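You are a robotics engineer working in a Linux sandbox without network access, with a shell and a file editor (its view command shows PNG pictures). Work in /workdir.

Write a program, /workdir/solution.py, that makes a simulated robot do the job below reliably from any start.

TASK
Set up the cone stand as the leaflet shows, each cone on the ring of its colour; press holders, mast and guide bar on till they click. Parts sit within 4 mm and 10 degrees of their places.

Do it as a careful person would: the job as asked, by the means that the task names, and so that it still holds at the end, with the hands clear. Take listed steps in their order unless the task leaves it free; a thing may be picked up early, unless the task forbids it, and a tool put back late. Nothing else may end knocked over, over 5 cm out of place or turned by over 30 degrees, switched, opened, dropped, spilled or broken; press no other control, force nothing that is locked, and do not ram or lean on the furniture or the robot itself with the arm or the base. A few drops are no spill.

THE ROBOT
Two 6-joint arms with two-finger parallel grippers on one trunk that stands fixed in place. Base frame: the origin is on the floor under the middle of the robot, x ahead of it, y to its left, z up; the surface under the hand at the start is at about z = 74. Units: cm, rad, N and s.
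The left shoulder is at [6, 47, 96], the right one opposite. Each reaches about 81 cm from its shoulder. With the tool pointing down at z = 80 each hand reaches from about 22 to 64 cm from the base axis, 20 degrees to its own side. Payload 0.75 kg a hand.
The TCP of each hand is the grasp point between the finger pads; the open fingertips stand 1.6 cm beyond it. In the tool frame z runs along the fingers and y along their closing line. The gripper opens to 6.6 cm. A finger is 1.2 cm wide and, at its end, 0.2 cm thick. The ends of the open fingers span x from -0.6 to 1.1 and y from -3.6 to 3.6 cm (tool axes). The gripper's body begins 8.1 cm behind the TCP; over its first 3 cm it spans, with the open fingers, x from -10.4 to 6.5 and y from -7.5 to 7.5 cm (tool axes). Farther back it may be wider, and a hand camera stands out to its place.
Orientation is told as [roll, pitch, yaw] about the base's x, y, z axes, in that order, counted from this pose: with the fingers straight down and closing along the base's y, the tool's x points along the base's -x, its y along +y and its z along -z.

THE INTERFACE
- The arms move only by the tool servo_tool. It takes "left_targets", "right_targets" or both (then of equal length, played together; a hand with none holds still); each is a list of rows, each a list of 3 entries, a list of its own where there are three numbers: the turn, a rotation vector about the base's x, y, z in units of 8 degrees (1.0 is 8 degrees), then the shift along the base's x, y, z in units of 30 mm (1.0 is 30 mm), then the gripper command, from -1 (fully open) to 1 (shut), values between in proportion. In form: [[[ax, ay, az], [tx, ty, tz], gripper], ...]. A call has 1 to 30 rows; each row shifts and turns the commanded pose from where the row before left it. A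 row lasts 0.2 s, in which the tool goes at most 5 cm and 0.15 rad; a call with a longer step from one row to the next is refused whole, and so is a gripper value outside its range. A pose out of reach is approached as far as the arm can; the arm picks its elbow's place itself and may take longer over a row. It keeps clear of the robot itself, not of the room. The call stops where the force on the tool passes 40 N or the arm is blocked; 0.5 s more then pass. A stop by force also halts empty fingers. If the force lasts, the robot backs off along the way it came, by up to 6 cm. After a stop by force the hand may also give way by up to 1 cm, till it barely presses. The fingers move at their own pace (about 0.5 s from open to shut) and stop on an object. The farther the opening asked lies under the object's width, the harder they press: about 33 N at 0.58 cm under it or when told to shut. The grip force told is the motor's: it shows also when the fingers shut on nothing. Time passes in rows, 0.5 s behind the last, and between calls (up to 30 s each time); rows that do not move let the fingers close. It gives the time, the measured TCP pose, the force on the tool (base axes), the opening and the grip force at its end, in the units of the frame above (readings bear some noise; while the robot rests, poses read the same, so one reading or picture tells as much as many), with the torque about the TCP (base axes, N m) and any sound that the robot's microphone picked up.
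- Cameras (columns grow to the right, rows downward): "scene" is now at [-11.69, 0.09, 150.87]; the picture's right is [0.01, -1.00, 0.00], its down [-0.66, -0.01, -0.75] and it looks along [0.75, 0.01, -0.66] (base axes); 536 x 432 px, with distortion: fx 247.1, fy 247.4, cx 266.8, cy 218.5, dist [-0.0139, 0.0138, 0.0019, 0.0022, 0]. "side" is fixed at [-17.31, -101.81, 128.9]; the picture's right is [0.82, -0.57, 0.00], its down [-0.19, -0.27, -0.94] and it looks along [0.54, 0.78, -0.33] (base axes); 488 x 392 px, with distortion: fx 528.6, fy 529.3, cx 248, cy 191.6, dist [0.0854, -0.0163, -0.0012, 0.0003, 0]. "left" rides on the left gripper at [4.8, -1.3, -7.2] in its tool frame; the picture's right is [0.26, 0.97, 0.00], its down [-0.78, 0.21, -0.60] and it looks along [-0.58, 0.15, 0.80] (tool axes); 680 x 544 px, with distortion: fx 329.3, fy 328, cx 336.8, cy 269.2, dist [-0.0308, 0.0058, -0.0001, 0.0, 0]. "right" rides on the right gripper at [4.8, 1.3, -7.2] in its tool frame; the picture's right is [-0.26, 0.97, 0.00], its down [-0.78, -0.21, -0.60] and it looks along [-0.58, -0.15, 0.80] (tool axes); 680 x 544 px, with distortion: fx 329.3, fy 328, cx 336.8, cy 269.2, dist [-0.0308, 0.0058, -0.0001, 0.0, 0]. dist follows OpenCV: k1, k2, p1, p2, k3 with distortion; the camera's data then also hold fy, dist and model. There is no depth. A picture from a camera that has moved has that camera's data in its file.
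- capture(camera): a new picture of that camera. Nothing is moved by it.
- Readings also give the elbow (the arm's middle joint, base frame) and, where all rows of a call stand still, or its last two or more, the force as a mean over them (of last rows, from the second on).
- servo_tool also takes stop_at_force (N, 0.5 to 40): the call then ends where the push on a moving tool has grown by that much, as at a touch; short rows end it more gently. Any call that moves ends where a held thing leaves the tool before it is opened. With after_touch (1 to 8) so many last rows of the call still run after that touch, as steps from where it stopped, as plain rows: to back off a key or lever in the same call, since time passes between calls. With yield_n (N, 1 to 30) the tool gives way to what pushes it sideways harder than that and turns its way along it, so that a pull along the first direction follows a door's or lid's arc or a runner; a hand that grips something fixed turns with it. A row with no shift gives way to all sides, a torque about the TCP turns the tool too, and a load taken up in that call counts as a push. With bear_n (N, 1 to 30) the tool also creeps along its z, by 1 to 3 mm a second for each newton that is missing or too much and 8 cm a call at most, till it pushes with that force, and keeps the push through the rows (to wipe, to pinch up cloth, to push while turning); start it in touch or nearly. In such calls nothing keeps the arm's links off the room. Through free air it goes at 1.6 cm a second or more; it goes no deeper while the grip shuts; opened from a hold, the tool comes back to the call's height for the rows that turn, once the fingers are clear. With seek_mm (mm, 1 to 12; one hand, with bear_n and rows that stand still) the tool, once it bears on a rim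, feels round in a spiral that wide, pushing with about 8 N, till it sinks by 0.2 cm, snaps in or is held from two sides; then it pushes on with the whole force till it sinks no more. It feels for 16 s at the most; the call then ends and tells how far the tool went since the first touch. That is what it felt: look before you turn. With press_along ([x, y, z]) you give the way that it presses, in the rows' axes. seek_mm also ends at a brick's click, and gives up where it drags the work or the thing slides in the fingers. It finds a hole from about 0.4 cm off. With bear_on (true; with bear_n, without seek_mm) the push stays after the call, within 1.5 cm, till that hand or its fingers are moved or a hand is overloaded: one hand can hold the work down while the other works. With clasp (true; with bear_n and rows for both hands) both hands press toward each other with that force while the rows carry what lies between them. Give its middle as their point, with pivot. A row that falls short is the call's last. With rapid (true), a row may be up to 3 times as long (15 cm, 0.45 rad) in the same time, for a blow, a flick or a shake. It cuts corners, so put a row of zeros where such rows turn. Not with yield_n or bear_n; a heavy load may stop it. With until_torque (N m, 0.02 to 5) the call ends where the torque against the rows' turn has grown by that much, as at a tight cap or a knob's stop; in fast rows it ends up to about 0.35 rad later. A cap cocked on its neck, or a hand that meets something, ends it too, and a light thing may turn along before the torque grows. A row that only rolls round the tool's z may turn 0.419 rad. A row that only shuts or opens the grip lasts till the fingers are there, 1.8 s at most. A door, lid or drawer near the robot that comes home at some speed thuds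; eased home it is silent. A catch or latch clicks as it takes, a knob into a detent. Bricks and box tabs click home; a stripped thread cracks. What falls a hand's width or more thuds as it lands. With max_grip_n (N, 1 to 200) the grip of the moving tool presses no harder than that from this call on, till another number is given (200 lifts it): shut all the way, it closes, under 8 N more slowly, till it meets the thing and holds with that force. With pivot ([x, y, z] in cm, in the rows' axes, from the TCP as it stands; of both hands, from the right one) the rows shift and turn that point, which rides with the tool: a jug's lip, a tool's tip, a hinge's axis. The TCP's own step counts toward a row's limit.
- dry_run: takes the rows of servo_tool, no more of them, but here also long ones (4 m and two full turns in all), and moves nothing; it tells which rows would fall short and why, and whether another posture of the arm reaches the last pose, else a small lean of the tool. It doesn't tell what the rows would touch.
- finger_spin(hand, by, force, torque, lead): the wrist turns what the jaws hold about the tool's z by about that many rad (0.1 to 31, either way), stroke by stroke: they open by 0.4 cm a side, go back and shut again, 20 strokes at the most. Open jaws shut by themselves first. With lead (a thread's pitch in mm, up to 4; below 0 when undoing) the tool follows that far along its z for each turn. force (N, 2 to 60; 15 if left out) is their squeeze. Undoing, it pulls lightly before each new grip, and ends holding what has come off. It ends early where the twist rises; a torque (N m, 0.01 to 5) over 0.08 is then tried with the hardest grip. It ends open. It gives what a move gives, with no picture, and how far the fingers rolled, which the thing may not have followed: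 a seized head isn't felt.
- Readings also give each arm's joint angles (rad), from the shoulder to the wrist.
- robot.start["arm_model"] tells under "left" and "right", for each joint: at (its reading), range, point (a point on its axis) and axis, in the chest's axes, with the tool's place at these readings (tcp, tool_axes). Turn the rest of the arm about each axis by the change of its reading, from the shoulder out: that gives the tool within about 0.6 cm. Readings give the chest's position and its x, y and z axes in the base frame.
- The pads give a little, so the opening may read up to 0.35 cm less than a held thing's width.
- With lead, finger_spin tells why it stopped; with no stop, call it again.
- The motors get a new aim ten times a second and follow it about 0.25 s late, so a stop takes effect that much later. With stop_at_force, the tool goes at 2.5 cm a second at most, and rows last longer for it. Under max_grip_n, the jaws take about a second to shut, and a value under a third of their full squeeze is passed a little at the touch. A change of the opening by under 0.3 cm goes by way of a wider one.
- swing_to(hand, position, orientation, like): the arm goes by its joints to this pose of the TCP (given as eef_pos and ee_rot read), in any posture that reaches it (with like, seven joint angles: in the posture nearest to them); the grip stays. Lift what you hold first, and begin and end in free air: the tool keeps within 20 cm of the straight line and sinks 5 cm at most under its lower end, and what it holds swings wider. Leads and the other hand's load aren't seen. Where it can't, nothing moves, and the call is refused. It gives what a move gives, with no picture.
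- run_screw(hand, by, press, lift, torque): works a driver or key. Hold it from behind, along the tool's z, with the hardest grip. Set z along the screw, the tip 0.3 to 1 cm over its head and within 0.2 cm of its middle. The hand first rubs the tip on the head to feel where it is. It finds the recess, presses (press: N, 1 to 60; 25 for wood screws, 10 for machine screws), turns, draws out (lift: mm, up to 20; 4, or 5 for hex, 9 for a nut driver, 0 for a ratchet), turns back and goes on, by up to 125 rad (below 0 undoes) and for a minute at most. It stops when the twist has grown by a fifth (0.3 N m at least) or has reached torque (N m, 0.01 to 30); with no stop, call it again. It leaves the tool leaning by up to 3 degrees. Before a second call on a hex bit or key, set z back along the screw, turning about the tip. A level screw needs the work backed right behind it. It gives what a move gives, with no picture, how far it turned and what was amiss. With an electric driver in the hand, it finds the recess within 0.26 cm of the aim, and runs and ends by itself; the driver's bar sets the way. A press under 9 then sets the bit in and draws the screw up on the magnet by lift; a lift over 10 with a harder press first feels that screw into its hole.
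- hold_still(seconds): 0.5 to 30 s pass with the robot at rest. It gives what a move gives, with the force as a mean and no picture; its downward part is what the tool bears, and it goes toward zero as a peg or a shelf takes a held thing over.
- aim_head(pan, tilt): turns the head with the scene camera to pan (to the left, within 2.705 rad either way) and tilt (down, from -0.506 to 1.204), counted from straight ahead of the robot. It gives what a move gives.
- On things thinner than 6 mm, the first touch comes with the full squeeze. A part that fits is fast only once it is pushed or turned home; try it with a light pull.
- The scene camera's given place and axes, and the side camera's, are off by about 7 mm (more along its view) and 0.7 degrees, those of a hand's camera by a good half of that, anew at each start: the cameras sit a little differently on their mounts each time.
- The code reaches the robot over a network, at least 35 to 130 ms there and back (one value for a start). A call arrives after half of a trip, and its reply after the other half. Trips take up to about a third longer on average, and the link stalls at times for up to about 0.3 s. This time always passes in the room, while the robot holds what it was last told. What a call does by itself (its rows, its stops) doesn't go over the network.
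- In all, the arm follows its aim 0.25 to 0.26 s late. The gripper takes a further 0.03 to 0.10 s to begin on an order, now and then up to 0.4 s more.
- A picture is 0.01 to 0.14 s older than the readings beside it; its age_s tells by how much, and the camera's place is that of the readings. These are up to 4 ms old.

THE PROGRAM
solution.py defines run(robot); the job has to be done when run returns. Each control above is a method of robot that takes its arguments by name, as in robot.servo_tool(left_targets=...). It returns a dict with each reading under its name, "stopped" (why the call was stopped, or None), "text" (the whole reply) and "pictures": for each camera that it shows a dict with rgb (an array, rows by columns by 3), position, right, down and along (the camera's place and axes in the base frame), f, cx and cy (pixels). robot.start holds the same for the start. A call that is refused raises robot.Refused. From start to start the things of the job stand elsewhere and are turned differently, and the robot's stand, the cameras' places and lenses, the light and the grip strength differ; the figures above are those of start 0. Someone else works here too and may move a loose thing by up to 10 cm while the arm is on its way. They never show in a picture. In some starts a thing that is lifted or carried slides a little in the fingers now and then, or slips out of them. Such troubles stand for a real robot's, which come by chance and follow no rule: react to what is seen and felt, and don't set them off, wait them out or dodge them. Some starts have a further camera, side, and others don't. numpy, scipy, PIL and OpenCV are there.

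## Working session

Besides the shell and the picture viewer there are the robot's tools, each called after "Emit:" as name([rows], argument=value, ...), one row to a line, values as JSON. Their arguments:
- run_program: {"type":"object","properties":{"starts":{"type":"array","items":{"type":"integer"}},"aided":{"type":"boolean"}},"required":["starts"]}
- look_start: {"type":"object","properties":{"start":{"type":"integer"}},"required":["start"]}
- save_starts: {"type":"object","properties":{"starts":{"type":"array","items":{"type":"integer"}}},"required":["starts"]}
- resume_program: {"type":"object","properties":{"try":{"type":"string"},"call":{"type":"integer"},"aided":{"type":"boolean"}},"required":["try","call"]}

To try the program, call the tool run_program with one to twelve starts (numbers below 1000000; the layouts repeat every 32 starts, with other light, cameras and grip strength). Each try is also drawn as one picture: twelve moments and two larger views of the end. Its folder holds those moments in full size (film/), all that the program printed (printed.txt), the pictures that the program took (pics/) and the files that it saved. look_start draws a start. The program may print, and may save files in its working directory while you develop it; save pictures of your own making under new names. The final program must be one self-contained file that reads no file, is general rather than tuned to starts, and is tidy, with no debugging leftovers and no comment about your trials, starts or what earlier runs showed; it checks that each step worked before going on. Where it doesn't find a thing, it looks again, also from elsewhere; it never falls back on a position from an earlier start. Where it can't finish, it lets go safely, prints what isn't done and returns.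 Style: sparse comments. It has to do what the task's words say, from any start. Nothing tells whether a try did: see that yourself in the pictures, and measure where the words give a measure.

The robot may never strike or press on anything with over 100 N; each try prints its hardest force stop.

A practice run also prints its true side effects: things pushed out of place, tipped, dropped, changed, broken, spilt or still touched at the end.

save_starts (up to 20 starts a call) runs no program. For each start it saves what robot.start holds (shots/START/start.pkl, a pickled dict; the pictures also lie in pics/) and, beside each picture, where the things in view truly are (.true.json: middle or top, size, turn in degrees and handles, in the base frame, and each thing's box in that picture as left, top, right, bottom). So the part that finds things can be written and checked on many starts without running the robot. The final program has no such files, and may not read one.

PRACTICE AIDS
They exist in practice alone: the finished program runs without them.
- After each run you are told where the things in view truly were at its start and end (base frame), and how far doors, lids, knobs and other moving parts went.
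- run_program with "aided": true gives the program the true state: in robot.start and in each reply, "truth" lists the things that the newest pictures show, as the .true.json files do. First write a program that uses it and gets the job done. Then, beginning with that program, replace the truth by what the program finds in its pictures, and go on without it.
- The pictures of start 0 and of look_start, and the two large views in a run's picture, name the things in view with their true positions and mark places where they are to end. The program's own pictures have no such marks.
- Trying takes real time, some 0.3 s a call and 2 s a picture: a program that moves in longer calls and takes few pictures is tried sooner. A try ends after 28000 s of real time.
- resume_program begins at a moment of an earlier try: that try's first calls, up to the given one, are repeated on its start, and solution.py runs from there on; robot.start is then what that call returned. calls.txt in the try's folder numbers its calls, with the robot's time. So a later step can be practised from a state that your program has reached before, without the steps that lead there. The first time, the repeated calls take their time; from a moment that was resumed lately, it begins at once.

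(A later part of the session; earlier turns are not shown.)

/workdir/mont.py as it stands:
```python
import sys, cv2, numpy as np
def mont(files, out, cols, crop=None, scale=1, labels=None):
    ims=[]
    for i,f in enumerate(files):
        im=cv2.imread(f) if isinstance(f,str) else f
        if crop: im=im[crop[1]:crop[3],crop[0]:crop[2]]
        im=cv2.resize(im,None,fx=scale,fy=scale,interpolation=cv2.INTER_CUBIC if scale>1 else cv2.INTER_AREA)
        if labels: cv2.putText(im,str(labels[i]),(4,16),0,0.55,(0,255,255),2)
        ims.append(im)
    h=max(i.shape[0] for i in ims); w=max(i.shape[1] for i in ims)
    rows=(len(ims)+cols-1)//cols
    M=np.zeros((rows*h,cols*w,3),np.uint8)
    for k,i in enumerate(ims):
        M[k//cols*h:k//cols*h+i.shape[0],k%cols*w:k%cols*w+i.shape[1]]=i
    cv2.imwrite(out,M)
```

View /workdir/v/a.png

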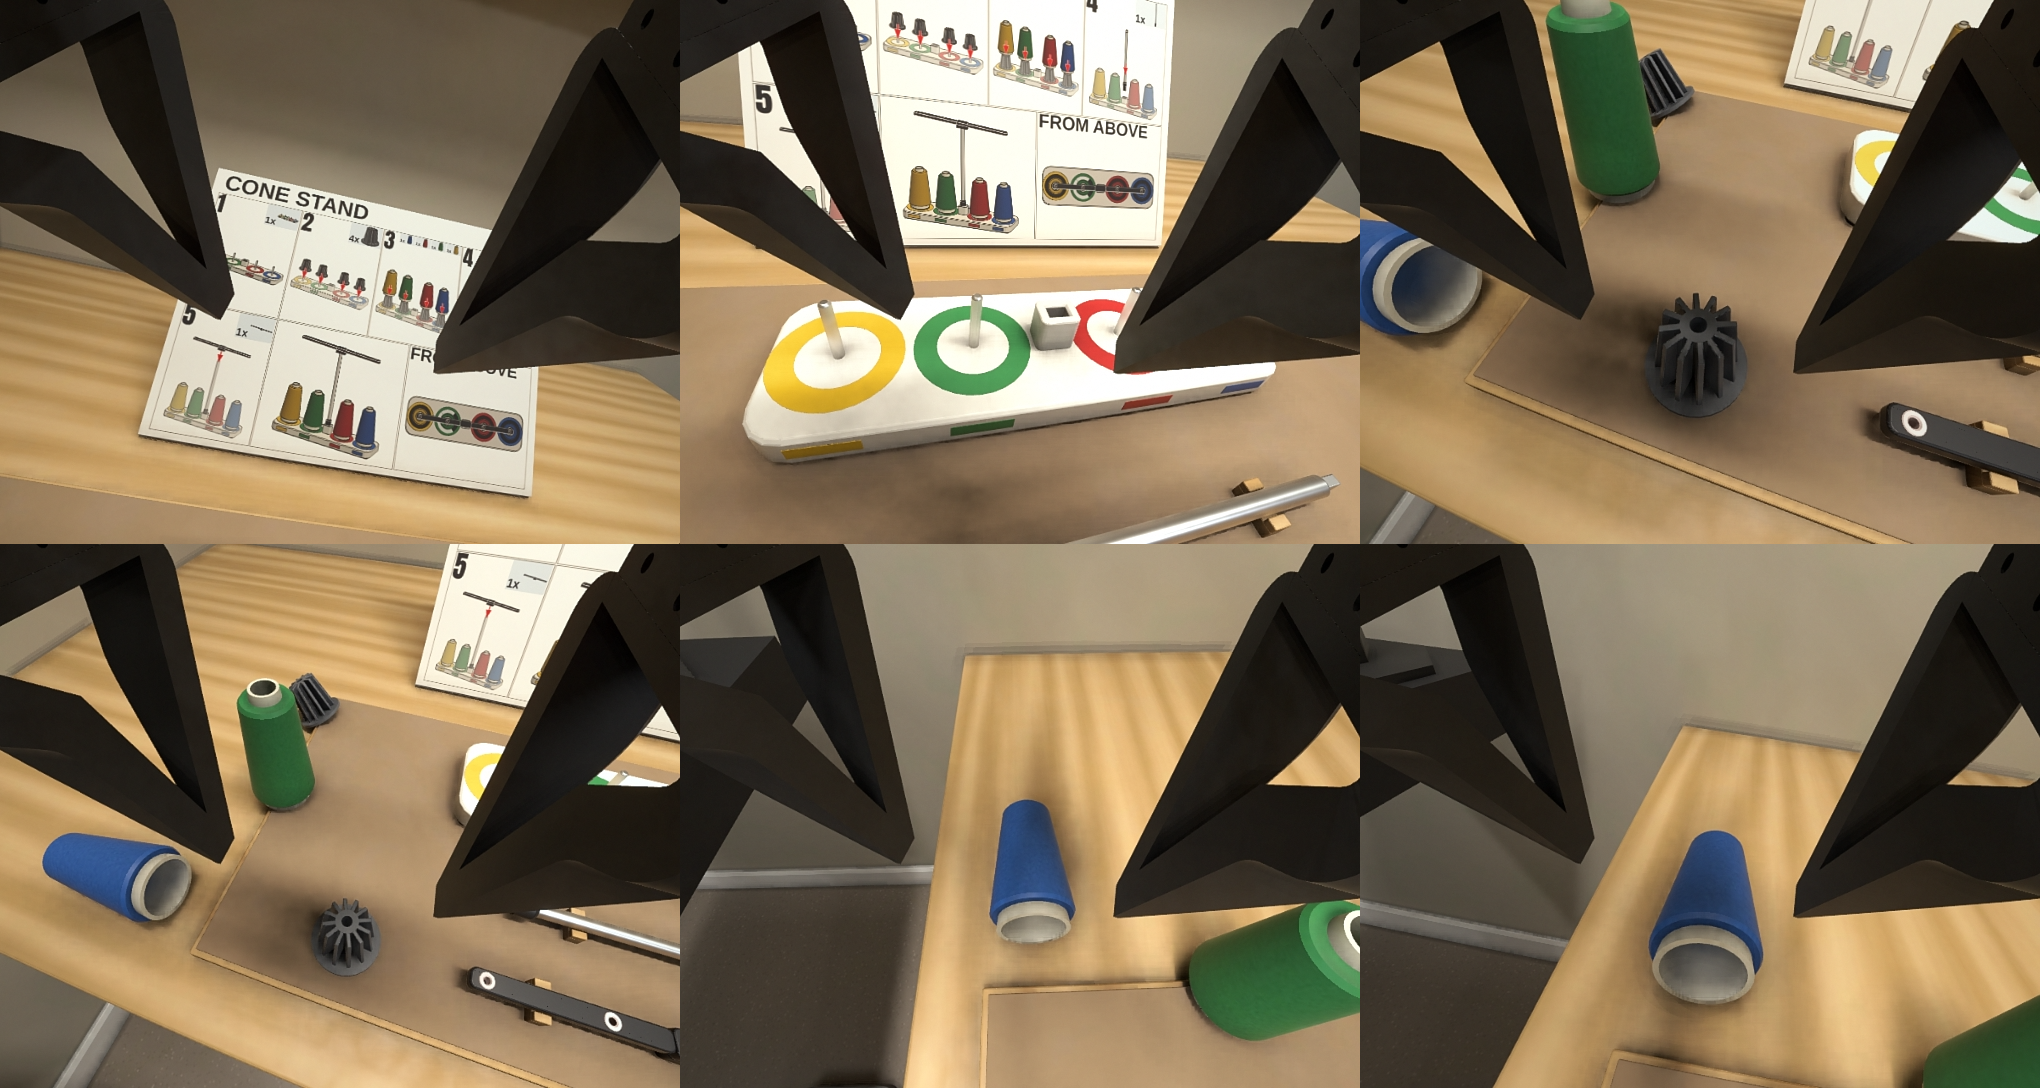

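```bash
cd /workdir && cat e2.py; python3 -c "
import pickle
from kin import *
for r in ['005_start5','005_start25']:
    M=pickle.load(open(f'runs/{r}/moves.pkl','rb'))
    print(len(M), type(M[0]), M[0] if r=='005_start5' else '')
L=pickle.load(open('runs/005_start5/log.pkl','rb'))
print(L[3]['rd'].keys())
"
```

```text
def run(robot):
    b=Bot(robot)
    B=np.array([t['centre'] for t in robot.start['truth'] if t['name']=='stand base'][0])
    rng=np.random.default_rng(1)
    M=[]
    def mv(h,*a,**k):
        b.move(h,*a,**k); M.append((h,b.cmd[h],{k:v for k,v in b.last.items() if k not in('pictures','truth','text')}))
    mv('right',[35,-35,100],ori(0,0))
    for h,s in (('left',1),('right',-1)):
        for (dx,dy,z,az,tl,rl) in [(-10,8,95,0,0,0),(-8,6,90,-30,0,0),(-5,4,90,-40,20,0),(-3,8,88,-40,30,0),(-2,2,90,-45,40,0),(-2,2,95,-60,30,0),(-4,5,93,-80,30,0),
                                   (-5,5,90,-45,55,0),(-8,8,86,-45,60,0),(-10,0,90,0,25,0),(-12,5,100,0,-10,0),(-4,4,90,-45,30,40),(-4,4,90,-45,30,-40),(-4,4,90,-45,45,90),(-4,4,90,-45,45,180),(-8,8,92,-45,80,180),(-8,8,98,-45,60,90),(-10,8,95,0,0,0)]:
            mv(h,[B[0]+dx,B[1]+s*dy,z],ori(s*az,tl,-s*rl),hold=1); b.cap(h,'cal')
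        mv(h,[B[0]-4,B[1]+s*8,90],ori(-40*s,30))
        p0,Rr=b.cmd[h]
        for ax in range(3):
            for k in list(range(0,6))+list(range(5,-6,-1))+list(range(-5,1)):
                d=np.zeros(3); d[ax]=k*(0.4 if ax==2 else 0.2)
                mv(h,p0+d)
        mv(h,[35,35*s,100],ori(0,0))
    b.save(); pickle.dump((M,robot.start['arm_model']),open('moves.pkl','wb'))
2 <class 'list'> [('right', (array([ 35., -35., 100.]), array([[-1.,  0.,  0.],
       [ 0.,  1.,  0.],
       [ 0.,  0., -1.]])), {'stopped': None, 'clock': 1.6, 'left_eef_pos': [34.6, 6.69, 103.67], 'left_ee_rot': [0.016, 0.01, -0.003], 'left_contact_force': [-2.1, 1.9, -1.3], 'left_torque': [-0.06, -0.06, -0.03], 'left_finger_gap': 6.62, 'left_finger_force': 0.0, 'left_joint angles': [0.953, 0.525, 0.0, 0.89, 0.0, 1.747, 0.949], 'left_elbow': [17.65, 30.57, 119.12], 'right_eef_pos': [34.93, -35.0, 99.92], 'right_ee_rot': [0.0, 0.014, -0.004], 'right_contact_force': [2.1, 0.9, 0.1], 'right_torque': [-0.05, 0.08, 0.01], 'right_finger_gap': 6.6, 'right_finger_force': 0.1, 'right_joint angles': [0.389, -0.119, 0.0, 1.913, 0.005, 1.363, 0.389], 'right_elbow': [8.1, -46.16, 126.44], "right joints allow a turn about the tool's z of": [2.618, -3.316], 'chest position': [-0.0, -0.02, 96.0], 'chest axes': [[1.0, 0.0, 0.0], [0.0, 1.0, 0.0], [0.0, 0.0, 1.0]], 'head pan, tilt': [0.108, 0.918]}), ('left', (array([38. ,  8.5, 95. ]), array([[-1.,  0.,  0.],
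       [ 0.,  1.,  0.],
       [ 0.,  0., -1.]])), {'stopped': None, 'clock': 3.2, 'left_eef_pos': [37.88, 8.58, 95.11], 'left_ee_rot': [-0.002, 0.0, -0.004], 'left_contact_force': [1.9, -1.9, 1.5], 'left_torque': [0.14, 0.03, 0.0], 'left_finger_gap': 6.62, 'left_finger_force': 0.1, 'left_joint angles': [0.878, 0.524, 0.0, 1.178, 0.002, 1.438, 0.873], 'left_elbow': [18.48, 31.47, 119.06], 'right_eef_pos': [34.9, -35.01, 99.87], 'right_ee_rot': [0.002, 0.012, -0.002], 'right_contact_force': [3.4, 0.9, 0.5], 'right_torque': [-0.03, 0.09, 0.01], 'right_finger_gap': 6.6, 'right_finger_force': 0.0, 'right_joint angles': [0.389, -0.122, 0.0, 1.916, 0.005, 1.358, 0.389], 'right_elbow': [7.82, -46.21, 126.54], "left joints allow a turn about the tool's z of": [3.84, -2.094], 'chest position': [-0.0, -0.02, 96.0], 'chest axes': [[1.0, 0.0, 0.0], [0.0, 1.0, 0.0], [0.0, 0.0, 1.0]], 'head pan, tilt': [0.108, 0.918]}), ('left', (array([40. ,  6.5, 90. ]), array([[-0.87,  0.5 ,  0.  ],
       [ 0.5 ,  0.87,  0.  ],
       [ 0.  ,  0.  , -1.  ]])), {'stopped': None, 'clock': 5.1, 'left_eef_pos': [39.58, 6.77, 90.14], 'left_ee_rot': [-0.009, 0.009, -0.518], 'left_contact_force': [-3.0, 3.3, -0.3], 'left_torque': [0.06, 0.14, 0.01], 'left_finger_gap': 6.62, 'left_finger_force': 0.0, 'left_joint angles': [0.871, 0.66, 0.0, 1.11, 0.012, 1.377, 0.349], 'left_elbow': [20.73, 29.77, 115.83], 'right_eef_pos': [34.88, -35.02, 99.85], 'right_ee_rot': [0.002, 0.012, -0.002], 'right_contact_force': [2.8, 0.7, 0.1], 'right_torque': [-0.04, 0.11, 0.03], 'right_finger_gap': 6.6, 'right_finger_force': 0.0, 'right_joint angles': [0.389, -0.122, 0.0, 1.918, 0.007, 1.358, 0.389], 'right_elbow': [8.45, -46.4, 126.2], "left joints allow a turn about the tool's z of": [3.316, -2.618], 'chest position': [-0.0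, -0.02, 96.0], 'chest axes': [[1.0, 0.0, 0.0], [0.0, 1.0, 0.0], [0.0, 0.0, 1.0]], 'head pan, tilt': [0.108, 0.918]}), ('left', (array([43. ,  4.5, 90. ]), array([[-0.72,  0.64,  0.26],
       [ 0.6 ,  0.77, -0.22],
       [-0.34,  0.  , -0.94]])), {'stopped': None, 'clock': 6.6, 'left_eef_pos': [42.7, 4.71, 88.95], 'left_ee_rot': [-0.012, -0.323, -0.7], 'left_contact_force': [2.8, -5.0, -0.2], 'left_torque': [0.03, 0.07, 0.0], 'left_finger_gap': 6.62, 'left_finger_force': 0.1, 'left_joint angles': [0.871, 0.581, 0.0, 1.326, -0.052, 0.916, 0.194], 'left_elbow': [19.79, 30.98, 117.62], 'right_eef_pos': [34.87, -35.03, 99.85], 'right_ee_rot': [0.002, 0.012, -0.002], 'right_contact_force': [2.4, 1.9, 0.0], 'right_torque': [-0.04, 0.11, 0.02], 'right_finger_gap': 6.6, 'right_finger_force': 0.2, 'right_joint angles': [0.389, -0.124, 0.0, 1.918, 0.007, 1.358, 0.389], 'right_elbow': [8.45, -46.4, 126.2], "left joints allow a turn about the tool's z of": [3.142, -2.793], 'chest position': [-0.0, -0.02, 96.0], 'chest axes': [[1.0, 0.0, 0.0], [0.0, 1.0, 0.0], [0.0, 0.0, 1.0]], 'head pan, tilt': [0.108, 0.918]}), ('left', (array([45. ,  8.5, 88. ]), array([[-0.66,  0.64,  0.38],
       [ 0.56,  0.77, -0.32],
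       [-0.5 ,  0.  , -0.87]])), {'stopped': None, 'clock': 7.9, 'left_eef_pos': [44.68, 8.8, 87.08], 'left_ee_rot': [-0.014, -0.491, -0.698], 'left_contact_force': [3.0, -3.5, -1.5], 'left_torque': [0.06, 0.07, -0.01], 'left_finger_gap': 6.62, 'left_finger_force': 0.0, 'left_joint angles': [0.789, 0.478, 0.0, 1.623, -0.056, 0.552, 0.127], 'left_elbow': [19.54, 33.3, 119.79], 'right_eef_pos': [34.86, -35.03, 99.85], 'right_ee_rot': [0.002, 0.012, -0.002], 'right_contact_force': [2.8, 1.2, 0.3], 'right_torque': [-0.05, 0.06, -0.01], 'right_finger_gap': 6.6, 'right_finger_force': 0.1, 'right_joint angles': [0.389, -0.124, 0.0, 1.918, 0.007, 1.358, 0.389], 'right_elbow': [7.95, -46.03, 126.55], "left joints allow a turn about the tool's z of": [3.142, -2.967], 'chest position': [-0.0, -0.02, 96.0], 'chest axes': [[1.0, 0.0, 0.0], [0.0, 1.0, 0.0], [0.0, 0.0, 1.0]], 'head pan, tilt': [0.108, 0.918]}), ('left', (array([46. ,  2.5, 90. ]), array([[-0.54,  0.71,  0.45],
       [ 0.54,  0.71, -0.45],
       [-0.64,  0.  , -0.77]])), {'stopped': None, 'clock': 9.4, 'left_eef_pos': [45.65, 3.03, 89.89], 'left_ee_rot': [-0.012, -0.684, -0.786], 'left_contact_force': [-2.6, 2.5, 0.2], 'left_torque': [0.09, 0.09, 0.03], 'left_finger_gap': 6.62, 'left_finger_force': 0.2, 'left_joint angles': [0.846, 0.515, 0.0, 1.534, -0.065, 0.41, 0.105], 'left_elbow': [19.21, 32.04, 119.13], 'right_eef_pos': [34.85, -35.03, 99.85], 'right_ee_rot': [0.002, 0.012, -0.002], 'right_contact_force': [1.6, 0.5, 0.4], 'right_torque': [0.0, 0.08, -0.02], 'right_finger_gap': 6.6, 'right_finger_force': 0.0, 'right_joint angles': [0.389, -0.124, 0.0, 1.92, 0.007, 1.358, 0.389], 'right_elbow': [7.95, -46.03, 126.55], "left joints allow a turn about the tool's z of": [3.142, -2.967], 'chest position': [-0.0, -0.02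, 96.0], 'chest axes': [[1.0, 0.0, 0.0], [0.0, 1.0, 0.0], [0.0, 0.0, 1.0]], 'head pan, tilt': [0.108, 0.918]}), ('left', (array([46. ,  2.5, 95. ]), array([[-0.43,  0.87,  0.25],
       [ 0.75,  0.5 , -0.43],
       [-0.5 ,  0.  , -0.87]])), {'stopped': None, 'clock': 10.9, 'left_eef_pos': [45.74, 2.73, 95.05], 'left_ee_rot': [-0.021, -0.515, -1.045], 'left_contact_force': [-3.1, 3.3, -0.3], 'left_torque': [-0.06, -0.11, 0.01], 'left_finger_gap': 6.62, 'left_finger_force': 0.2, 'left_joint angles': [0.791, 0.545, 0.0, 1.23, 0.188, 0.878, -0.346], 'left_elbow': [20.8, 32.0, 118.69], 'right_eef_pos': [34.84, -35.03, 99.85], 'right_ee_rot': [0.002, 0.012, -0.002], 'right_contact_force': [2.6, 0.5, 0.0], 'right_torque': [-0.05, 0.11, 0.0], 'right_finger_gap': 6.6, 'right_finger_force': 0.2, 'right_joint angles': [0.389, -0.124, 0.0, 1.92, 0.007, 1.358, 0.389], 'right_elbow': [7.95, -46.03, 126.55], "left joints allow a turn about the tool's z of": [2.618, -3.316], 'chest position': [-0.0, -0.02, 96.0], 'chest axes': [[1.0, 0.0, 0.0], [0.0, 1.0, 0.0], [0.0, 0.0, 1.0]], 'head pan, tilt': [0.108, 0.918]}), ('left', (array([44. ,  5.5, 93. ]), array([[-0.15,  0.98,  0.09],
       [ 0.85,  0.17, -0.49],
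       [-0.5 ,  0.  , -0.87]])), {'stopped': None, 'clock': 12.4, 'left_eef_pos': [43.93, 5.49, 91.99], 'left_ee_rot': [-0.033, -0.506, -1.389], 'left_contact_force': [5.2, -3.8, -0.8], 'left_torque': [-0.03, -0.1, 0.03], 'left_finger_gap': 6.62, 'left_finger_force': 0.1, 'left_joint angles': [0.714, 0.527, 0.0, 1.365, 0.429, 0.909, -0.894], 'left_elbow': [21.35, 33.9, 119.23], 'right_eef_pos': [34.83, -35.03, 99.85], 'right_ee_rot': [0.002, 0.01, -0.002], 'right_contact_force': [1.8, 1.2, 0.6], 'right_torque': [-0.03, 0.06, 0.04], 'right_finger_gap': 6.6, 'right_finger_force': 0.2, 'right_joint angles': [0.389, -0.126, 0.0, 1.92, 0.007, 1.356, 0.389], 'right_elbow': [7.95, -46.03, 126.55], "left joints allow a turn about the tool's z of": [2.094, -3.84], 'chest position': [-0.0, -0.02, 96.0], 'chest axes': [[1.0, 0.0, 0.0], [0.0, 1.0, 0.0], [0.0, 0.0, 1.0]], 'head pan, tilt': [0.108, 0.918]}), ('left', (array([43. ,  5.5, 90. ]), array([[-0.41,  0.71,  0.58],
       [ 0.41,  0.71, -0.58],
       [-0.82,  0.  , -0.57]])), {'stopped': None, 'clock': 14.4, 'left_eef_pos': [43.02, 5.62, 89.75], 'left_ee_rot': [0.01, -0.871, -0.902], 'left_contact_force': [3.2, -2.5, -2.3], 'left_torque': [0.02, 0.09, -0.07], 'left_finger_gap': 6.62, 'left_finger_force': 0.1, 'left_joint angles': [0.822, 0.391, 0.0, 1.861, 1.164, 0.056, -1.215], 'left_elbow': [17.59, 34.56, 121.46], 'left hand out of reach, approached as far as the arm can': "row 6 (row 6: the arm can't take that pose from this posture; short by 0.5 cm and 0.105 rad)", 'right_eef_pos': [34.83, -35.04, 99.85], 'right_ee_rot': [0.002, 0.01, -0.002], 'right_contact_force': [2.1, 0.6, 1.0], 'right_torque': [-0.04, 0.04, 0.01], 'right_finger_gap': 6.6, 'right_finger_force': 0.1, 'right_joint angles': [0.389, -0.126, 0.0, 1.92, 0.007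, 1.356, 0.389], 'right_elbow': [7.95, -46.03, 126.55], "left joints allow a turn about the tool's z of": [1.92, -4.887], 'chest position': [-0.0, -0.02, 96.0], 'chest axes': [[1.0, 0.0, 0.0], [0.0, 1.0, 0.0], [0.0, 0.0, 1.0]], 'head pan, tilt': [0.108, 0.918]}), ('left', (array([40. ,  8.5, 86. ]), array([[-0.35,  0.71,  0.61],
       [ 0.35,  0.71, -0.61],
       [-0.87,  0.  , -0.5 ]])), {'stopped': None, 'clock': 15.3, 'left_eef_pos': [42.95, 5.73, 89.61], 'left_ee_rot': [0.003, -0.871, -0.892], 'left_contact_force': [2.6, -3.1, -2.4], 'left_torque': [0.04, 0.07, -0.15], 'left_finger_gap': 6.62, 'left_finger_force': 0.1, 'left_joint angles': [0.822, 0.391, 0.0, 1.866, 1.251, 0.052, -1.297], 'left_elbow': [17.59, 34.56, 121.46], 'left hand out of reach, approached as far as the arm can': "row 1 (row 1: the arm can't take that pose from this posture; short by 2.7 cm and 0.035 rad)", 'right_eef_pos': [34.81, -35.03, 99.85], 'right_ee_rot': [0.002, 0.01, -0.002], 'right_contact_force': [1.6, 0.6, 0.4], 'right_torque': [-0.03, 0.03, -0.03], 'right_finger_gap': 6.6, 'right_finger_force': 0.0, 'right_joint angles': [0.389, -0.126, 0.0, 1.92, 0.007, 1.356, 0.389], 'right_elbow': [7.95, -46.03, 126.55], "left joints allow a turn about the tool's z of": [1.745, -5.061], 'chest position': [-0.0, -0.02, 96.0], 'chest axes': [[1.0, 0.0, 0.0], [0.0, 1.0, 0.0], [0.0, 0.0, 1.0]], 'head pan, tilt': [0.108, 0.918]}), ('left', (array([38. ,  0.5, 90. ]), array([[-0.91,  0.  ,  0.42],
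       [ 0.  ,  1.  ,  0.  ],
       [-0.42,  0.  , -0.91]])), {'stopped': None, 'clock': 16.2, 'left_eef_pos': [42.98, 5.75, 89.62], 'left_ee_rot': [0.009, -0.872, -0.887], 'left_contact_force': [2.5, -2.0, -2.6], 'left_torque': [0.0, 0.02, -0.11], 'left_finger_gap': 6.62, 'left_finger_force': 0.1, 'left_joint angles': [0.826, 0.389, 0.0, 1.868, 1.269, 0.04, -1.309], 'left_elbow': [17.59, 34.56, 121.46], 'left hand out of reach, approached as far as the arm can': "row 1 (row 1: the arm can't take that pose from this posture; short by 1.1 cm and 0.122 rad)", 'right_eef_pos': [34.81, -35.03, 99.86], 'right_ee_rot': [0.002, 0.01, -0.002], 'right_contact_force': [1.8, 0.1, 0.4], 'right_torque': [-0.07, 0.03, 0.02], 'right_finger_gap': 6.6, 'right_finger_force': 0.1, 'right_joint angles': [0.389, -0.126, 0.0, 1.922, 0.007, 1.356, 0.389], 'right_elbow': [7.95, -46.03, 126.55], "left joints allow a turn about the tool's z of": [1.92, -5.061], 'chest position': [-0.0, -0.02, 96.0], 'chest axes': [[1.0, 0.0, 0.0], [0.0, 1.0, 0.0], [0.0, 0.0, 1.0]], 'head pan, tilt': [0.108, 0.918]}), ('left', (array([ 36. ,   5.5, 100. ]), array([[-0.98,  0.  , -0.17],
       [ 0.  ,  1.  ,  0.  ],
       [ 0.17,  0.  , -0.98]])), {'stopped': None, 'clock': 17.1, 'left_eef_pos': [42.94, 5.79, 89.75], 'left_ee_rot': [0.005, -0.875, -0.884], 'left_contact_force': [3.5, -2.7, -3.3], 'left_torque': [-0.02, 0.03, 0.02], 'left_finger_gap': 6.62, 'left_finger_force': 0.2, 'left_joint angles': [0.826, 0.386, 0.0, 1.871, 1.267, 0.04, -1.306], 'left_elbow': [17.6, 34.45, 121.36], 'left hand out of reach, approached as far as the arm can': "row 1 (row 1: the arm can't take that pose from this posture; short by 2.2 cm and 0.122 rad)", 'right_eef_pos': [34.81, -35.03, 99.86], 'right_ee_rot': [0.002, 0.01, -0.002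], 'right_contact_force': [1.1, 0.5, -0.5], 'right_torque': [-0.02, 0.0, -0.01], 'right_finger_gap': 6.6, 'right_finger_force': 0.2, 'right_joint angles': [0.389, -0.126, 0.0, 1.922, 0.007, 1.356, 0.389], 'right_elbow': [7.95, -46.03, 126.55], "left joints allow a turn about the tool's z of": [2.094, -4.712], 'chest position': [-0.0, -0.02, 96.0], 'chest axes': [[1.0, 0.0, 0.0], [0.0, 1.0, 0.0], [0.0, 0.0, 1.0]], 'head pan, tilt': [0.108, 0.918]}), ('left', (array([44. ,  4.5, 90. ]), array([[-0.92,  0.15,  0.35],
       [ 0.01,  0.94, -0.35],
       [-0.38, -0.32, -0.87]])), {'stopped': None, 'clock': 18.0, 'left_eef_pos': [42.93, 5.8, 89.76], 'left_ee_rot': [0.005, -0.875, -0.884], 'left_contact_force': [3.4, -3.1, -2.4], 'left_torque': [0.0, -0.03, 0.01], 'left_finger_gap': 6.62, 'left_finger_force': 0.0, 'left_joint angles': [0.826, 0.386, 0.0, 1.871, 1.267, 0.04, -1.304], 'left_elbow': [17.4, 34.47, 121.82], 'left hand out of reach, approached as far as the arm can': "row 1 (row 1: the arm can't take that pose from this posture; short by 2.0 cm and 0.105 rad)", 'right_eef_pos': [34.81, -35.03, 99.86], 'right_ee_rot': [0.002, 0.01, -0.002], 'right_contact_force': [1.3, -0.6, -1.0], 'right_torque': [-0.02, 0.03, 0.02], 'right_finger_gap': 6.6, 'right_finger_force': 0.0, 'right_joint angles': [0.389, -0.126, 0.0, 1.922, 0.007, 1.356, 0.389], 'right_elbow': [7.95, -46.03, 126.55], "left joints allow a turn about the tool's z of": [1.92, -4.887], 'chest position': [-0.0, -0.02, 96.0], 'chest axes': [[1.0, 0.0, 0.0], [0.0, 1.0, 0.0], [0.0, 0.0, 1.0]], 'head pan, tilt': [0.108, 0.918]}), ('left', (array([44. ,  4.5, 90. ]), array([[-0.01,  0.94,  0.35],
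< truncated lines 48-351 >
...tool's z of": [3.316, -2.618], 'chest position': [-0.0, -0.02, 96.0], 'chest axes': [[1.0, 0.0, 0.0], [0.0, 1.0, 0.0], [0.0, 0.0, 1.0]], 'head pan, tilt': [0.108, 0.918]}), ('right', (array([44. , -7.5, 90.4]), array([[-0.66, -0.64,  0.38],
       [-0.56,  0.77,  0.32],
       [-0.5 ,  0.  , -0.87]])), {'stopped': None, 'clock': 178.1, 'left_eef_pos': [37.43, 33.92, 94.97], 'left_ee_rot': [-0.099, -0.156, -1.709], 'left_contact_force': [-0.4, -0.4, -0.2], 'left_torque': [0.0, -0.04, 0.02], 'left_finger_gap': 6.62, 'left_finger_force': 0.0, 'left_joint angles': [0.295, 0.051, 0.0, 1.899, 0.176, 1.272, -1.48], 'left_elbow': [13.1, 44.86, 125.74], 'right_eef_pos': [46.07, -3.8, 85.11], 'right_ee_rot': [0.011, -1.065, 0.681], 'right_contact_force': [-1.3, -1.1, 2.3], 'right_torque': [-0.05, 0.13, -0.01], 'right_finger_gap': 6.6, 'right_finger_force': 0.0, 'right_joint angles': [0.878, 0.602, 0.0, 1.82, 0.457, -0.372, -0.335], 'right_elbow': [19.94, -30.31, 117.51], "right joints allow a turn about the tool's z of": [3.316, -2.618], 'chest position': [-0.0, -0.02, 96.0], 'chest axes': [[1.0, 0.0, 0.0], [0.0, 1.0, 0.0], [0.0, 0.0, 1.0]], 'head pan, tilt': [0.108, 0.918]}), ('right', (array([44. , -7.5, 90. ]), array([[-0.66, -0.64,  0.38],
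       [-0.56,  0.77,  0.32],
       [-0.5 ,  0.  , -0.87]])), {'stopped': None, 'clock': 178.9, 'left_eef_pos': [37.43, 33.92, 94.97], 'left_ee_rot': [-0.099, -0.156, -1.709], 'left_contact_force': [0.7, -0.3, -0.6], 'left_torque': [-0.01, 0.0, -0.01], 'left_finger_gap': 6.62, 'left_finger_force': 0.0, 'left_joint angles': [0.295, 0.051, 0.0, 1.899, 0.176, 1.272, -1.48], 'left_elbow': [13.1, 44.86, 125.74], 'right_eef_pos': [46.04, -3.82, 84.69], 'right_ee_rot': [0.012, -1.063, 0.678], 'right_contact_force': [-1.9, -1.3, 2.4], 'right_torque': [-0.05, 0.13, -0.01], 'right_finger_gap': 6.6, 'right_finger_force': 0.0, 'right_joint angles': [0.878, 0.611, 0.0, 1.82, 0.449, -0.38, -0.323], 'right_elbow': [20.12, -30.21, 117.02], "right joints allow a turn about the tool's z of": [3.316, -2.793], 'chest position': [-0.0, -0.02, 96.0], 'chest axes': [[1.0, 0.0, 0.0], [0.0, 1.0, 0.0], [0.0, 0.0, 1.0]], 'head pan, tilt': [0.108, 0.918]}), ('right', (array([44. , -7.5, 89.6]), array([[-0.66, -0.64,  0.38],
       [-0.56,  0.77,  0.32],
       [-0.5 ,  0.  , -0.87]])), {'stopped': None, 'clock': 179.7, 'left_eef_pos': [37.43, 33.92, 94.97], 'left_ee_rot': [-0.099, -0.156, -1.709], 'left_contact_force': [0.1, -0.4, -0.5], 'left_torque': [-0.02, 0.01, -0.05], 'left_finger_gap': 6.62, 'left_finger_force': 0.1, 'left_joint angles': [0.295, 0.051, 0.0, 1.899, 0.176, 1.272, -1.48], 'left_elbow': [13.1, 44.86, 125.74], 'right_eef_pos': [46.02, -3.82, 84.29], 'right_ee_rot': [0.01, -1.063, 0.68], 'right_contact_force': [-1.9, -1.6, 2.1], 'right_torque': [-0.01, 0.13, 0.03], 'right_finger_gap': 6.6, 'right_finger_force': 0.2, 'right_joint angles': [0.878, 0.621, 0.0, 1.82, 0.438, -0.389, -0.312], 'right_elbow': [20.16, -29.71, 116.95], "right joints allow a turn about the tool's z of": [3.316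, -2.793], 'chest position': [-0.0, -0.02, 96.0], 'chest axes': [[1.0, 0.0, 0.0], [0.0, 1.0, 0.0], [0.0, 0.0, 1.0]], 'head pan, tilt': [0.108, 0.918]}), ('right', (array([44. , -7.5, 89.2]), array([[-0.66, -0.64,  0.38],
       [-0.56,  0.77,  0.32],
       [-0.5 ,  0.  , -0.87]])), {'stopped': None, 'clock': 180.5, 'left_eef_pos': [37.43, 33.92, 94.97], 'left_ee_rot': [-0.099, -0.156, -1.709], 'left_contact_force': [0.6, -0.7, 0.0], 'left_torque': [0.04, 0.02, 0.0], 'left_finger_gap': 6.62, 'left_finger_force': 0.0, 'left_joint angles': [0.295, 0.051, 0.0, 1.899, 0.176, 1.272, -1.48], 'left_elbow': [13.1, 44.86, 125.74], 'right_eef_pos': [46.05, -3.83, 83.94], 'right_ee_rot': [0.011, -1.065, 0.68], 'right_contact_force': [-1.5, -1.4, 0.9], 'right_torque': [-0.04, 0.08, 0.02], 'right_finger_gap': 6.6, 'right_finger_force': 0.0, 'right_joint angles': [0.878, 0.63, 0.0, 1.82, 0.429, -0.396, -0.304], 'right_elbow': [20.39, -29.9, 116.71], "right joints allow a turn about the tool's z of": [3.316, -2.793], 'chest position': [-0.0, -0.02, 96.0], 'chest axes': [[1.0, 0.0, 0.0], [0.0, 1.0, 0.0], [0.0, 0.0, 1.0]], 'head pan, tilt': [0.108, 0.918]}), ('right', (array([44. , -7.5, 88.8]), array([[-0.66, -0.64,  0.38],
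       [-0.56,  0.77,  0.32],
       [-0.5 ,  0.  , -0.87]])), {'stopped': None, 'clock': 181.2, 'left_eef_pos': [37.43, 33.92, 94.97], 'left_ee_rot': [-0.099, -0.156, -1.709], 'left_contact_force': [0.2, -0.6, -0.2], 'left_torque': [0.03, 0.01, 0.01], 'left_finger_gap': 6.62, 'left_finger_force': 0.1, 'left_joint angles': [0.295, 0.051, 0.0, 1.899, 0.176, 1.272, -1.48], 'left_elbow': [13.1, 44.86, 125.74], 'right_eef_pos': [46.03, -3.86, 83.56], 'right_ee_rot': [0.012, -1.065, 0.679], 'right_contact_force': [-1.5, -1.2, 1.7], 'right_torque': [-0.09, 0.12, 0.01], 'right_finger_gap': 6.6, 'right_finger_force': 0.0, 'right_joint angles': [0.878, 0.639, 0.0, 1.82, 0.421, -0.405, -0.293], 'right_elbow': [20.54, -29.57, 116.37], "right joints allow a turn about the tool's z of": [3.316, -2.793], 'chest position': [-0.0, -0.02, 96.0], 'chest axes': [[1.0, 0.0, 0.0], [0.0, 1.0, 0.0], [0.0, 0.0, 1.0]], 'head pan, tilt': [0.108, 0.918]}), ('right', (array([44. , -7.5, 88.4]), array([[-0.66, -0.64,  0.38],
       [-0.56,  0.77,  0.32],
       [-0.5 ,  0.  , -0.87]])), {'stopped': None, 'clock': 182.0, 'left_eef_pos': [37.43, 33.92, 94.98], 'left_ee_rot': [-0.099, -0.156, -1.709], 'left_contact_force': [0.1, 0.1, -0.3], 'left_torque': [0.02, 0.04, 0.0], 'left_finger_gap': 6.62, 'left_finger_force': 0.1, 'left_joint angles': [0.295, 0.051, 0.0, 1.899, 0.176, 1.272, -1.48], 'left_elbow': [13.1, 44.86, 125.74], 'right_eef_pos': [45.99, -3.88, 83.09], 'right_ee_rot': [0.011, -1.063, 0.679], 'right_contact_force': [-1.2, -0.6, 2.0], 'right_torque': [-0.05, 0.07, 0.01], 'right_finger_gap': 6.6, 'right_finger_force': 0.1, 'right_joint angles': [0.878, 0.649, 0.0, 1.819, 0.412, -0.414, -0.284], 'right_elbow': [20.5, -29.63, 116.52], "right joints allow a turn about the tool's z of": [3.316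, -2.793], 'chest position': [-0.0, -0.02, 96.0], 'chest axes': [[1.0, 0.0, 0.0], [0.0, 1.0, 0.0], [0.0, 0.0, 1.0]], 'head pan, tilt': [0.108, 0.918]}), ('right', (array([44. , -7.5, 88. ]), array([[-0.66, -0.64,  0.38],
       [-0.56,  0.77,  0.32],
       [-0.5 ,  0.  , -0.87]])), {'stopped': None, 'clock': 182.8, 'left_eef_pos': [37.43, 33.92, 94.98], 'left_ee_rot': [-0.099, -0.156, -1.709], 'left_contact_force': [0.3, 0.4, 0.3], 'left_torque': [0.0, 0.0, -0.01], 'left_finger_gap': 6.62, 'left_finger_force': 0.0, 'left_joint angles': [0.295, 0.051, 0.0, 1.899, 0.176, 1.272, -1.48], 'left_elbow': [13.1, 44.86, 125.74], 'right_eef_pos': [45.97, -3.88, 82.68], 'right_ee_rot': [0.011, -1.063, 0.681], 'right_contact_force': [-1.1, -1.6, 1.3], 'right_torque': [-0.07, 0.12, 0.02], 'right_finger_gap': 6.6, 'right_finger_force': 0.0, 'right_joint angles': [0.878, 0.66, 0.0, 1.819, 0.403, -0.422, -0.276], 'right_elbow': [20.69, -29.09, 115.92], "right joints allow a turn about the tool's z of": [3.316, -2.793], 'chest position': [-0.0, -0.02, 96.0], 'chest axes': [[1.0, 0.0, 0.0], [0.0, 1.0, 0.0], [0.0, 0.0, 1.0]], 'head pan, tilt': [0.108, 0.918]}), ('right', (array([44. , -7.5, 88. ]), array([[-0.66, -0.64,  0.38],
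       [-0.56,  0.77,  0.32],
       [-0.5 ,  0.  , -0.87]])), {'stopped': None, 'clock': 183.6, 'left_eef_pos': [37.43, 33.92, 94.98], 'left_ee_rot': [-0.099, -0.156, -1.709], 'left_contact_force': [0.4, 0.1, 0.2], 'left_mean force': [0.22, 0.09, 0.45], 'left_torque': [0.01, -0.02, 0.0], 'left_finger_gap': 6.62, 'left_finger_force': 0.1, 'left_joint angles': [0.295, 0.051, 0.0, 1.899, 0.176, 1.272, -1.48], 'left_elbow': [13.1, 44.86, 125.74], 'right_eef_pos': [45.98, -3.87, 82.68], 'right_ee_rot': [0.009, -1.063, 0.682], 'right_contact_force': [-1.9, -2.5, 1.9], 'right_mean force': [-1.33, -1.2, 1.87], 'right_torque': [-0.03, 0.09, -0.01], 'right_finger_gap': 6.6, 'right_finger_force': 0.1, 'right_joint angles': [0.878, 0.66, 0.0, 1.819, 0.403, -0.422, -0.276], 'right_elbow': [20.86, -29.41, 116.16], "right joints allow a turn about the tool's z of": [3.316, -2.793], 'chest position': [-0.0, -0.02, 96.0], 'chest axes': [[1.0, 0.0, 0.0], [0.0, 1.0, 0.0], [0.0, 0.0, 1.0]], 'head pan, tilt': [0.108, 0.918]}), ('right', (array([44. , -7.5, 88.4]), array([[-0.66, -0.64,  0.38],
       [-0.56,  0.77,  0.32],
       [-0.5 ,  0.  , -0.87]])), {'stopped': None, 'clock': 184.4, 'left_eef_pos': [37.43, 33.92, 94.98], 'left_ee_rot': [-0.099, -0.156, -1.709], 'left_contact_force': [0.4, -0.6, 0.1], 'left_torque': [0.02, 0.01, 0.01], 'left_finger_gap': 6.62, 'left_finger_force': 0.0, 'left_joint angles': [0.295, 0.051, 0.0, 1.899, 0.176, 1.272, -1.48], 'left_elbow': [13.1, 44.86, 125.74], 'right_eef_pos': [45.99, -3.89, 82.67], 'right_ee_rot': [0.011, -1.063, 0.681], 'right_contact_force': [-1.0, -0.9, -1.3], 'right_torque': [0.07, -0.11, 0.01], 'right_finger_gap': 6.6, 'right_finger_force': 0.0, 'right_joint angles': [0.878, 0.66, 0.0, 1.819, 0.407, -0.422, -0.278], 'right_elbow': [20.89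, -28.87, 116.06], "right joints allow a turn about the tool's z of": [3.316, -2.793], 'chest position': [-0.0, -0.02, 96.0], 'chest axes': [[1.0, 0.0, 0.0], [0.0, 1.0, 0.0], [0.0, 0.0, 1.0]], 'head pan, tilt': [0.108, 0.918]}), ('right', (array([44. , -7.5, 88.8]), array([[-0.66, -0.64,  0.38],
       [-0.56,  0.77,  0.32],
       [-0.5 ,  0.  , -0.87]])), {'stopped': None, 'clock': 185.2, 'left_eef_pos': [37.43, 33.92, 94.98], 'left_ee_rot': [-0.099, -0.155, -1.707], 'left_contact_force': [-0.1, -0.8, -0.4], 'left_torque': [0.0, 0.01, 0.0], 'left_finger_gap': 6.62, 'left_finger_force': 0.0, 'left_joint angles': [0.295, 0.051, 0.0, 1.899, 0.176, 1.272, -1.48], 'left_elbow': [13.1, 44.86, 125.74], 'right_eef_pos': [45.94, -3.94, 82.56], 'right_ee_rot': [0.009, -1.056, 0.683], 'right_contact_force': [0.7, 0.8, -1.3], 'right_torque': [0.04, -0.13, 0.03], 'right_finger_gap': 6.6, 'right_finger_force': 0.0, 'right_joint angles': [0.878, 0.66, 0.0, 1.819, 0.414, -0.415, -0.284], 'right_elbow': [20.69, -29.04, 116.12], "right joints allow a turn about the tool's z of": [3.316, -2.793], 'chest position': [-0.0, -0.02, 96.0], 'chest axes': [[1.0, 0.0, 0.0], [0.0, 1.0, 0.0], [0.0, 0.0, 1.0]], 'head pan, tilt': [0.108, 0.918]}), ('right', (array([44. , -7.5, 89.2]), array([[-0.66, -0.64,  0.38],
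       [-0.56,  0.77,  0.32],
       [-0.5 ,  0.  , -0.87]])), {'stopped': None, 'clock': 186.0, 'left_eef_pos': [37.43, 33.92, 94.98], 'left_ee_rot': [-0.099, -0.155, -1.707], 'left_contact_force': [0.4, -0.4, -0.1], 'left_torque': [0.03, 0.0, 0.0], 'left_finger_gap': 6.62, 'left_finger_force': 0.0, 'left_joint angles': [0.295, 0.049, 0.0, 1.899, 0.176, 1.272, -1.48], 'left_elbow': [13.1, 44.86, 125.74], 'right_eef_pos': [45.88, -4.0, 82.44], 'right_ee_rot': [0.005, -1.047, 0.684], 'right_contact_force': [0.1, 0.9, -2.9], 'right_torque': [0.07, -0.13, -0.01], 'right_finger_gap': 6.6, 'right_finger_force': 0.1, 'right_joint angles': [0.878, 0.66, 0.0, 1.819, 0.422, -0.407, -0.293], 'right_elbow': [20.81, -29.21, 116.17], "right joints allow a turn about the tool's z of": [3.316, -2.793], 'chest position': [-0.0, -0.02, 96.0], 'chest axes': [[1.0, 0.0, 0.0], [0.0, 1.0, 0.0], [0.0, 0.0, 1.0]], 'head pan, tilt': [0.108, 0.918]}), ('right', (array([44. , -7.5, 89.6]), array([[-0.66, -0.64,  0.38],
       [-0.56,  0.77,  0.32],
       [-0.5 ,  0.  , -0.87]])), {'stopped': None, 'clock': 186.8, 'left_eef_pos': [37.43, 33.92, 94.98], 'left_ee_rot': [-0.099, -0.155, -1.707], 'left_contact_force': [0.6, 0.3, 0.0], 'left_torque': [-0.01, -0.04, -0.01], 'left_finger_gap': 6.62, 'left_finger_force': 0.0, 'left_joint angles': [0.295, 0.049, 0.0, 1.899, 0.176, 1.272, -1.48], 'left_elbow': [13.1, 44.86, 125.74], 'right_eef_pos': [45.91, -4.01, 82.73], 'right_ee_rot': [0.002, -1.046, 0.688], 'right_contact_force': [1.3, 1.2, -2.9], 'right_torque': [0.02, -0.12, -0.04], 'right_finger_gap': 6.6, 'right_finger_force': 0.1, 'right_joint angles': [0.878, 0.653, 0.0, 1.819, 0.431, -0.398, -0.305], 'right_elbow': [20.75, -29.64, 116.37], "right joints allow a turn about the tool's z of": [3.316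, -2.793], 'chest position': [-0.0, -0.02, 96.0], 'chest axes': [[1.0, 0.0, 0.0], [0.0, 1.0, 0.0], [0.0, 0.0, 1.0]], 'head pan, tilt': [0.108, 0.918]}), ('right', (array([44. , -7.5, 90. ]), array([[-0.66, -0.64,  0.38],
       [-0.56,  0.77,  0.32],
       [-0.5 ,  0.  , -0.87]])), {'stopped': None, 'clock': 187.7, 'left_eef_pos': [37.43, 33.92, 94.98], 'left_ee_rot': [-0.099, -0.155, -1.707], 'left_contact_force': [0.4, 0.4, -0.2], 'left_torque': [-0.02, 0.0, 0.02], 'left_finger_gap': 6.62, 'left_finger_force': 0.1, 'left_joint angles': [0.295, 0.049, 0.0, 1.899, 0.176, 1.272, -1.48], 'left_elbow': [13.1, 44.86, 125.74], 'right_eef_pos': [45.91, -3.94, 83.2], 'right_ee_rot': [0.003, -1.047, 0.687], 'right_contact_force': [0.9, 1.0, -3.0], 'right_torque': [0.05, -0.16, 0.03], 'right_finger_gap': 6.6, 'right_finger_force': 0.0, 'right_joint angles': [0.878, 0.641, 0.0, 1.817, 0.436, -0.389, -0.312], 'right_elbow': [20.56, -29.55, 116.23], "right joints allow a turn about the tool's z of": [3.316, -2.793], 'chest position': [-0.0, -0.02, 96.0], 'chest axes': [[1.0, 0.0, 0.0], [0.0, 1.0, 0.0], [0.0, 0.0, 1.0]], 'head pan, tilt': [0.108, 0.918]}), ('right', (array([ 35., -35., 100.]), array([[-1.,  0.,  0.],
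       [ 0.,  1.,  0.],
       [ 0.,  0., -1.]])), {'stopped': None, 'clock': 190.5, 'left_eef_pos': [37.43, 33.92, 94.98], 'left_ee_rot': [-0.099, -0.155, -1.707], 'left_contact_force': [0.2, 0.4, -0.8], 'left_torque': [0.0, -0.01, 0.02], 'left_finger_gap': 6.62, 'left_finger_force': 0.0, 'left_joint angles': [0.295, 0.049, 0.0, 1.899, 0.176, 1.272, -1.48], 'left_elbow': [13.1, 44.86, 125.74], 'right_eef_pos': [37.28, -30.84, 94.95], 'right_ee_rot': [-0.009, -0.55, -0.003], 'right_contact_force': [2.8, 2.5, -0.6], 'right_torque': [0.05, -0.07, 0.08], 'right_finger_gap': 6.6, 'right_finger_force': 0.1, 'right_joint angles': [0.665, -0.187, 0.0, 2.265, 2.601, -0.693, -2.115], 'right_elbow': [6.21, -46.9, 126.0], "right joints allow a turn about the tool's z of": [5.061, -0.873], 'chest position': [-0.0, -0.02, 96.0], 'chest axes': [[1.0, 0.0, 0.0], [0.0, 1.0, 0.0], [0.0, 0.0, 1.0]], 'head pan, tilt': [0.108, 0.918]})]
2 <class 'list'> 
dict_keys(['stopped', 'text', 'clock', 'left_eef_pos', 'left_ee_rot', 'left_contact_force', 'left_torque', 'left_finger_gap', 'left_finger_force', 'left_joint angles', 'left_elbow', 'right_eef_pos', 'right_ee_rot', 'right_contact_force', 'right_torque', 'right_finger_gap', 'right_finger_force', 'right_joint angles', 'right_elbow', "left joints allow a turn about the tool's z of", 'chest position', 'chest axes', 'head pan, tilt', 'truth'])
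```

```bash
cd /workdir && cat fing.py; python3 -c "
from dev import *
L=pickle.load(open('runs/006_start25/log.pkl','rb'))
ims=[cv2.rotate((255*(L[i]['pic']['rgb'][...,::-1]/255.)**.55).astype(np.uint8),cv2.ROTATE_180) for i in (0,1,2,4,7,8)]
mont(ims,'v/a.png',3,scale=.9)
"
```

```text
from dev import *
# joint fit of finger edge lines + per-picture mount errors
Vs=[]
for s in range(32):
    d=start(s)
    for h in ('left','right'):
        v=View(d['pictures'][h]); v.T=inv(rdT(d,h))@v.read; Vs.append([h,v,d[h+'_finger_gap']])
for h in ('left','right'):
    T0=[v.T for hh,v,g in Vs if hh==h]; m=nudge(T0[0],np.mean([between(T0[0],T) for T in T0],0)); print(h,m[:3].round(4).tolist())
    for hh,v,g in Vs:
        if hh==h: v.T=m; v.nom=m
# params: tip z; far inner edge x,y at tip and at z=-5 ; near outer edge x,y at tip and z=-2.5
def lines(P,g):
    zt=P[0]; out=[]
    for sg in (1,-1):
        M=np.array([1,sg,1]); o=np.array([0,g/2,0])
        f=lambda *a:(np.array(a)+o)*M
        out+=[(f(P[1],P[2],zt),f(P[3],P[4],-5),.1,1),(f(P[5],P[6],zt),f(P[7],P[8],-2.5),.1,1),(f(P[1],P[2],zt),f(P[5],P[2],zt),.2,.8)]
    return out
P=np.array([1.4,-.2,0,-2.3,.6,.85,.1,1.5,1.6]); pc=[Piece(np.eye(3),'darker',facing=EZ)]
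def samp(v,P,g):
    X=[];N=[];I=[]
    for i,(a,b,t0,t1) in enumerate(lines(P,g)):
        t=np.linspace(t0,t1,5 if i%3==2 else 16); x=a+(b-a)*t[:,None]; u=v.project(x); d=unit(v.project(x+.01*(b-a))-u); n=np.c_[d[:,1],-d[:,0]]
        inner=v.project(np.array([.3,np.sign(a[1])*(g/2+.4),-.5])); n*=np.sign(((u-inner)*n).sum(1))[:,None]
        X.append(x);N.append(n)
    return np.concatenate(X),np.concatenate(N)
D=np.zeros((len(Vs),6))
for it,reach in enumerate((22,14,8,5,3,2,2)):
    obs=[]
    for k,(h,v,g) in enumerate(Vs):
        v.T=nudge(v.nom,D[k]); X,N=samp(v,P,g); u=v.project(X); off,q=find_edges(v,pc,np.zeros(len(X),int),u,N,reach); obs.append((u+N*off[:,None],N,(q>.4)&v.open_at(u)))
    def res(k,P,d):
        h,v,g=Vs[k]; v.T=nudge(v.nom,d); u,N,ok=obs[k]
        return np.r_[((v.project(samp(v,P,g)[0])-u)*N).sum(1)*ok,d[:3]/.25,d[3:]/(.3*DEG)]
    for _ in range(3):
        H=np.eye(9)*1e-2; b=np.zeros(9); keep=[]; R=[]
        for k in range(len(Vs)):
            r=res(k,P,D[k]); Jp=np.stack([(res(k,P+1e-4*e,D[k])-r)/1e-4 for e in np.eye(9)],1); Jd=np.stack([(res(k,P,D[k]+1e-5*e)-r)/1e-5 for e in np.eye(6)],1)
            w=1/(1+(r/(.3*reach))**2)**2/max(.3*reach,.7)**2; w[-6:]=1; A=np.linalg.inv(Jd.T@(Jd*w[:,None])); C=Jp.T@(Jd*w[:,None])
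            H+=Jp.T@(Jp*w[:,None])-C@A@C.T; b+=Jp.T@(w*r)-C@A@Jd.T@(w*r); keep.append((A,C,Jd.T@(w*r))); R.append(r[:-6])
        dp=-np.linalg.solve(H,b); P=P+dp
        for k,(A,C,gd) in enumerate(keep): D[k]-=A@(gd+C.T@dp)
    R=np.array(R); print(it,P,np.sqrt(np.diag(np.linalg.inv(H))),np.median(np.abs(R[R!=0])),(R!=0).mean())
print(D[:,:3].mean(0),D[:,:3].std(0),np.degrees(D[:,3:].std(0)),np.median(R,0).round(1),(R!=0).mean(0))
```

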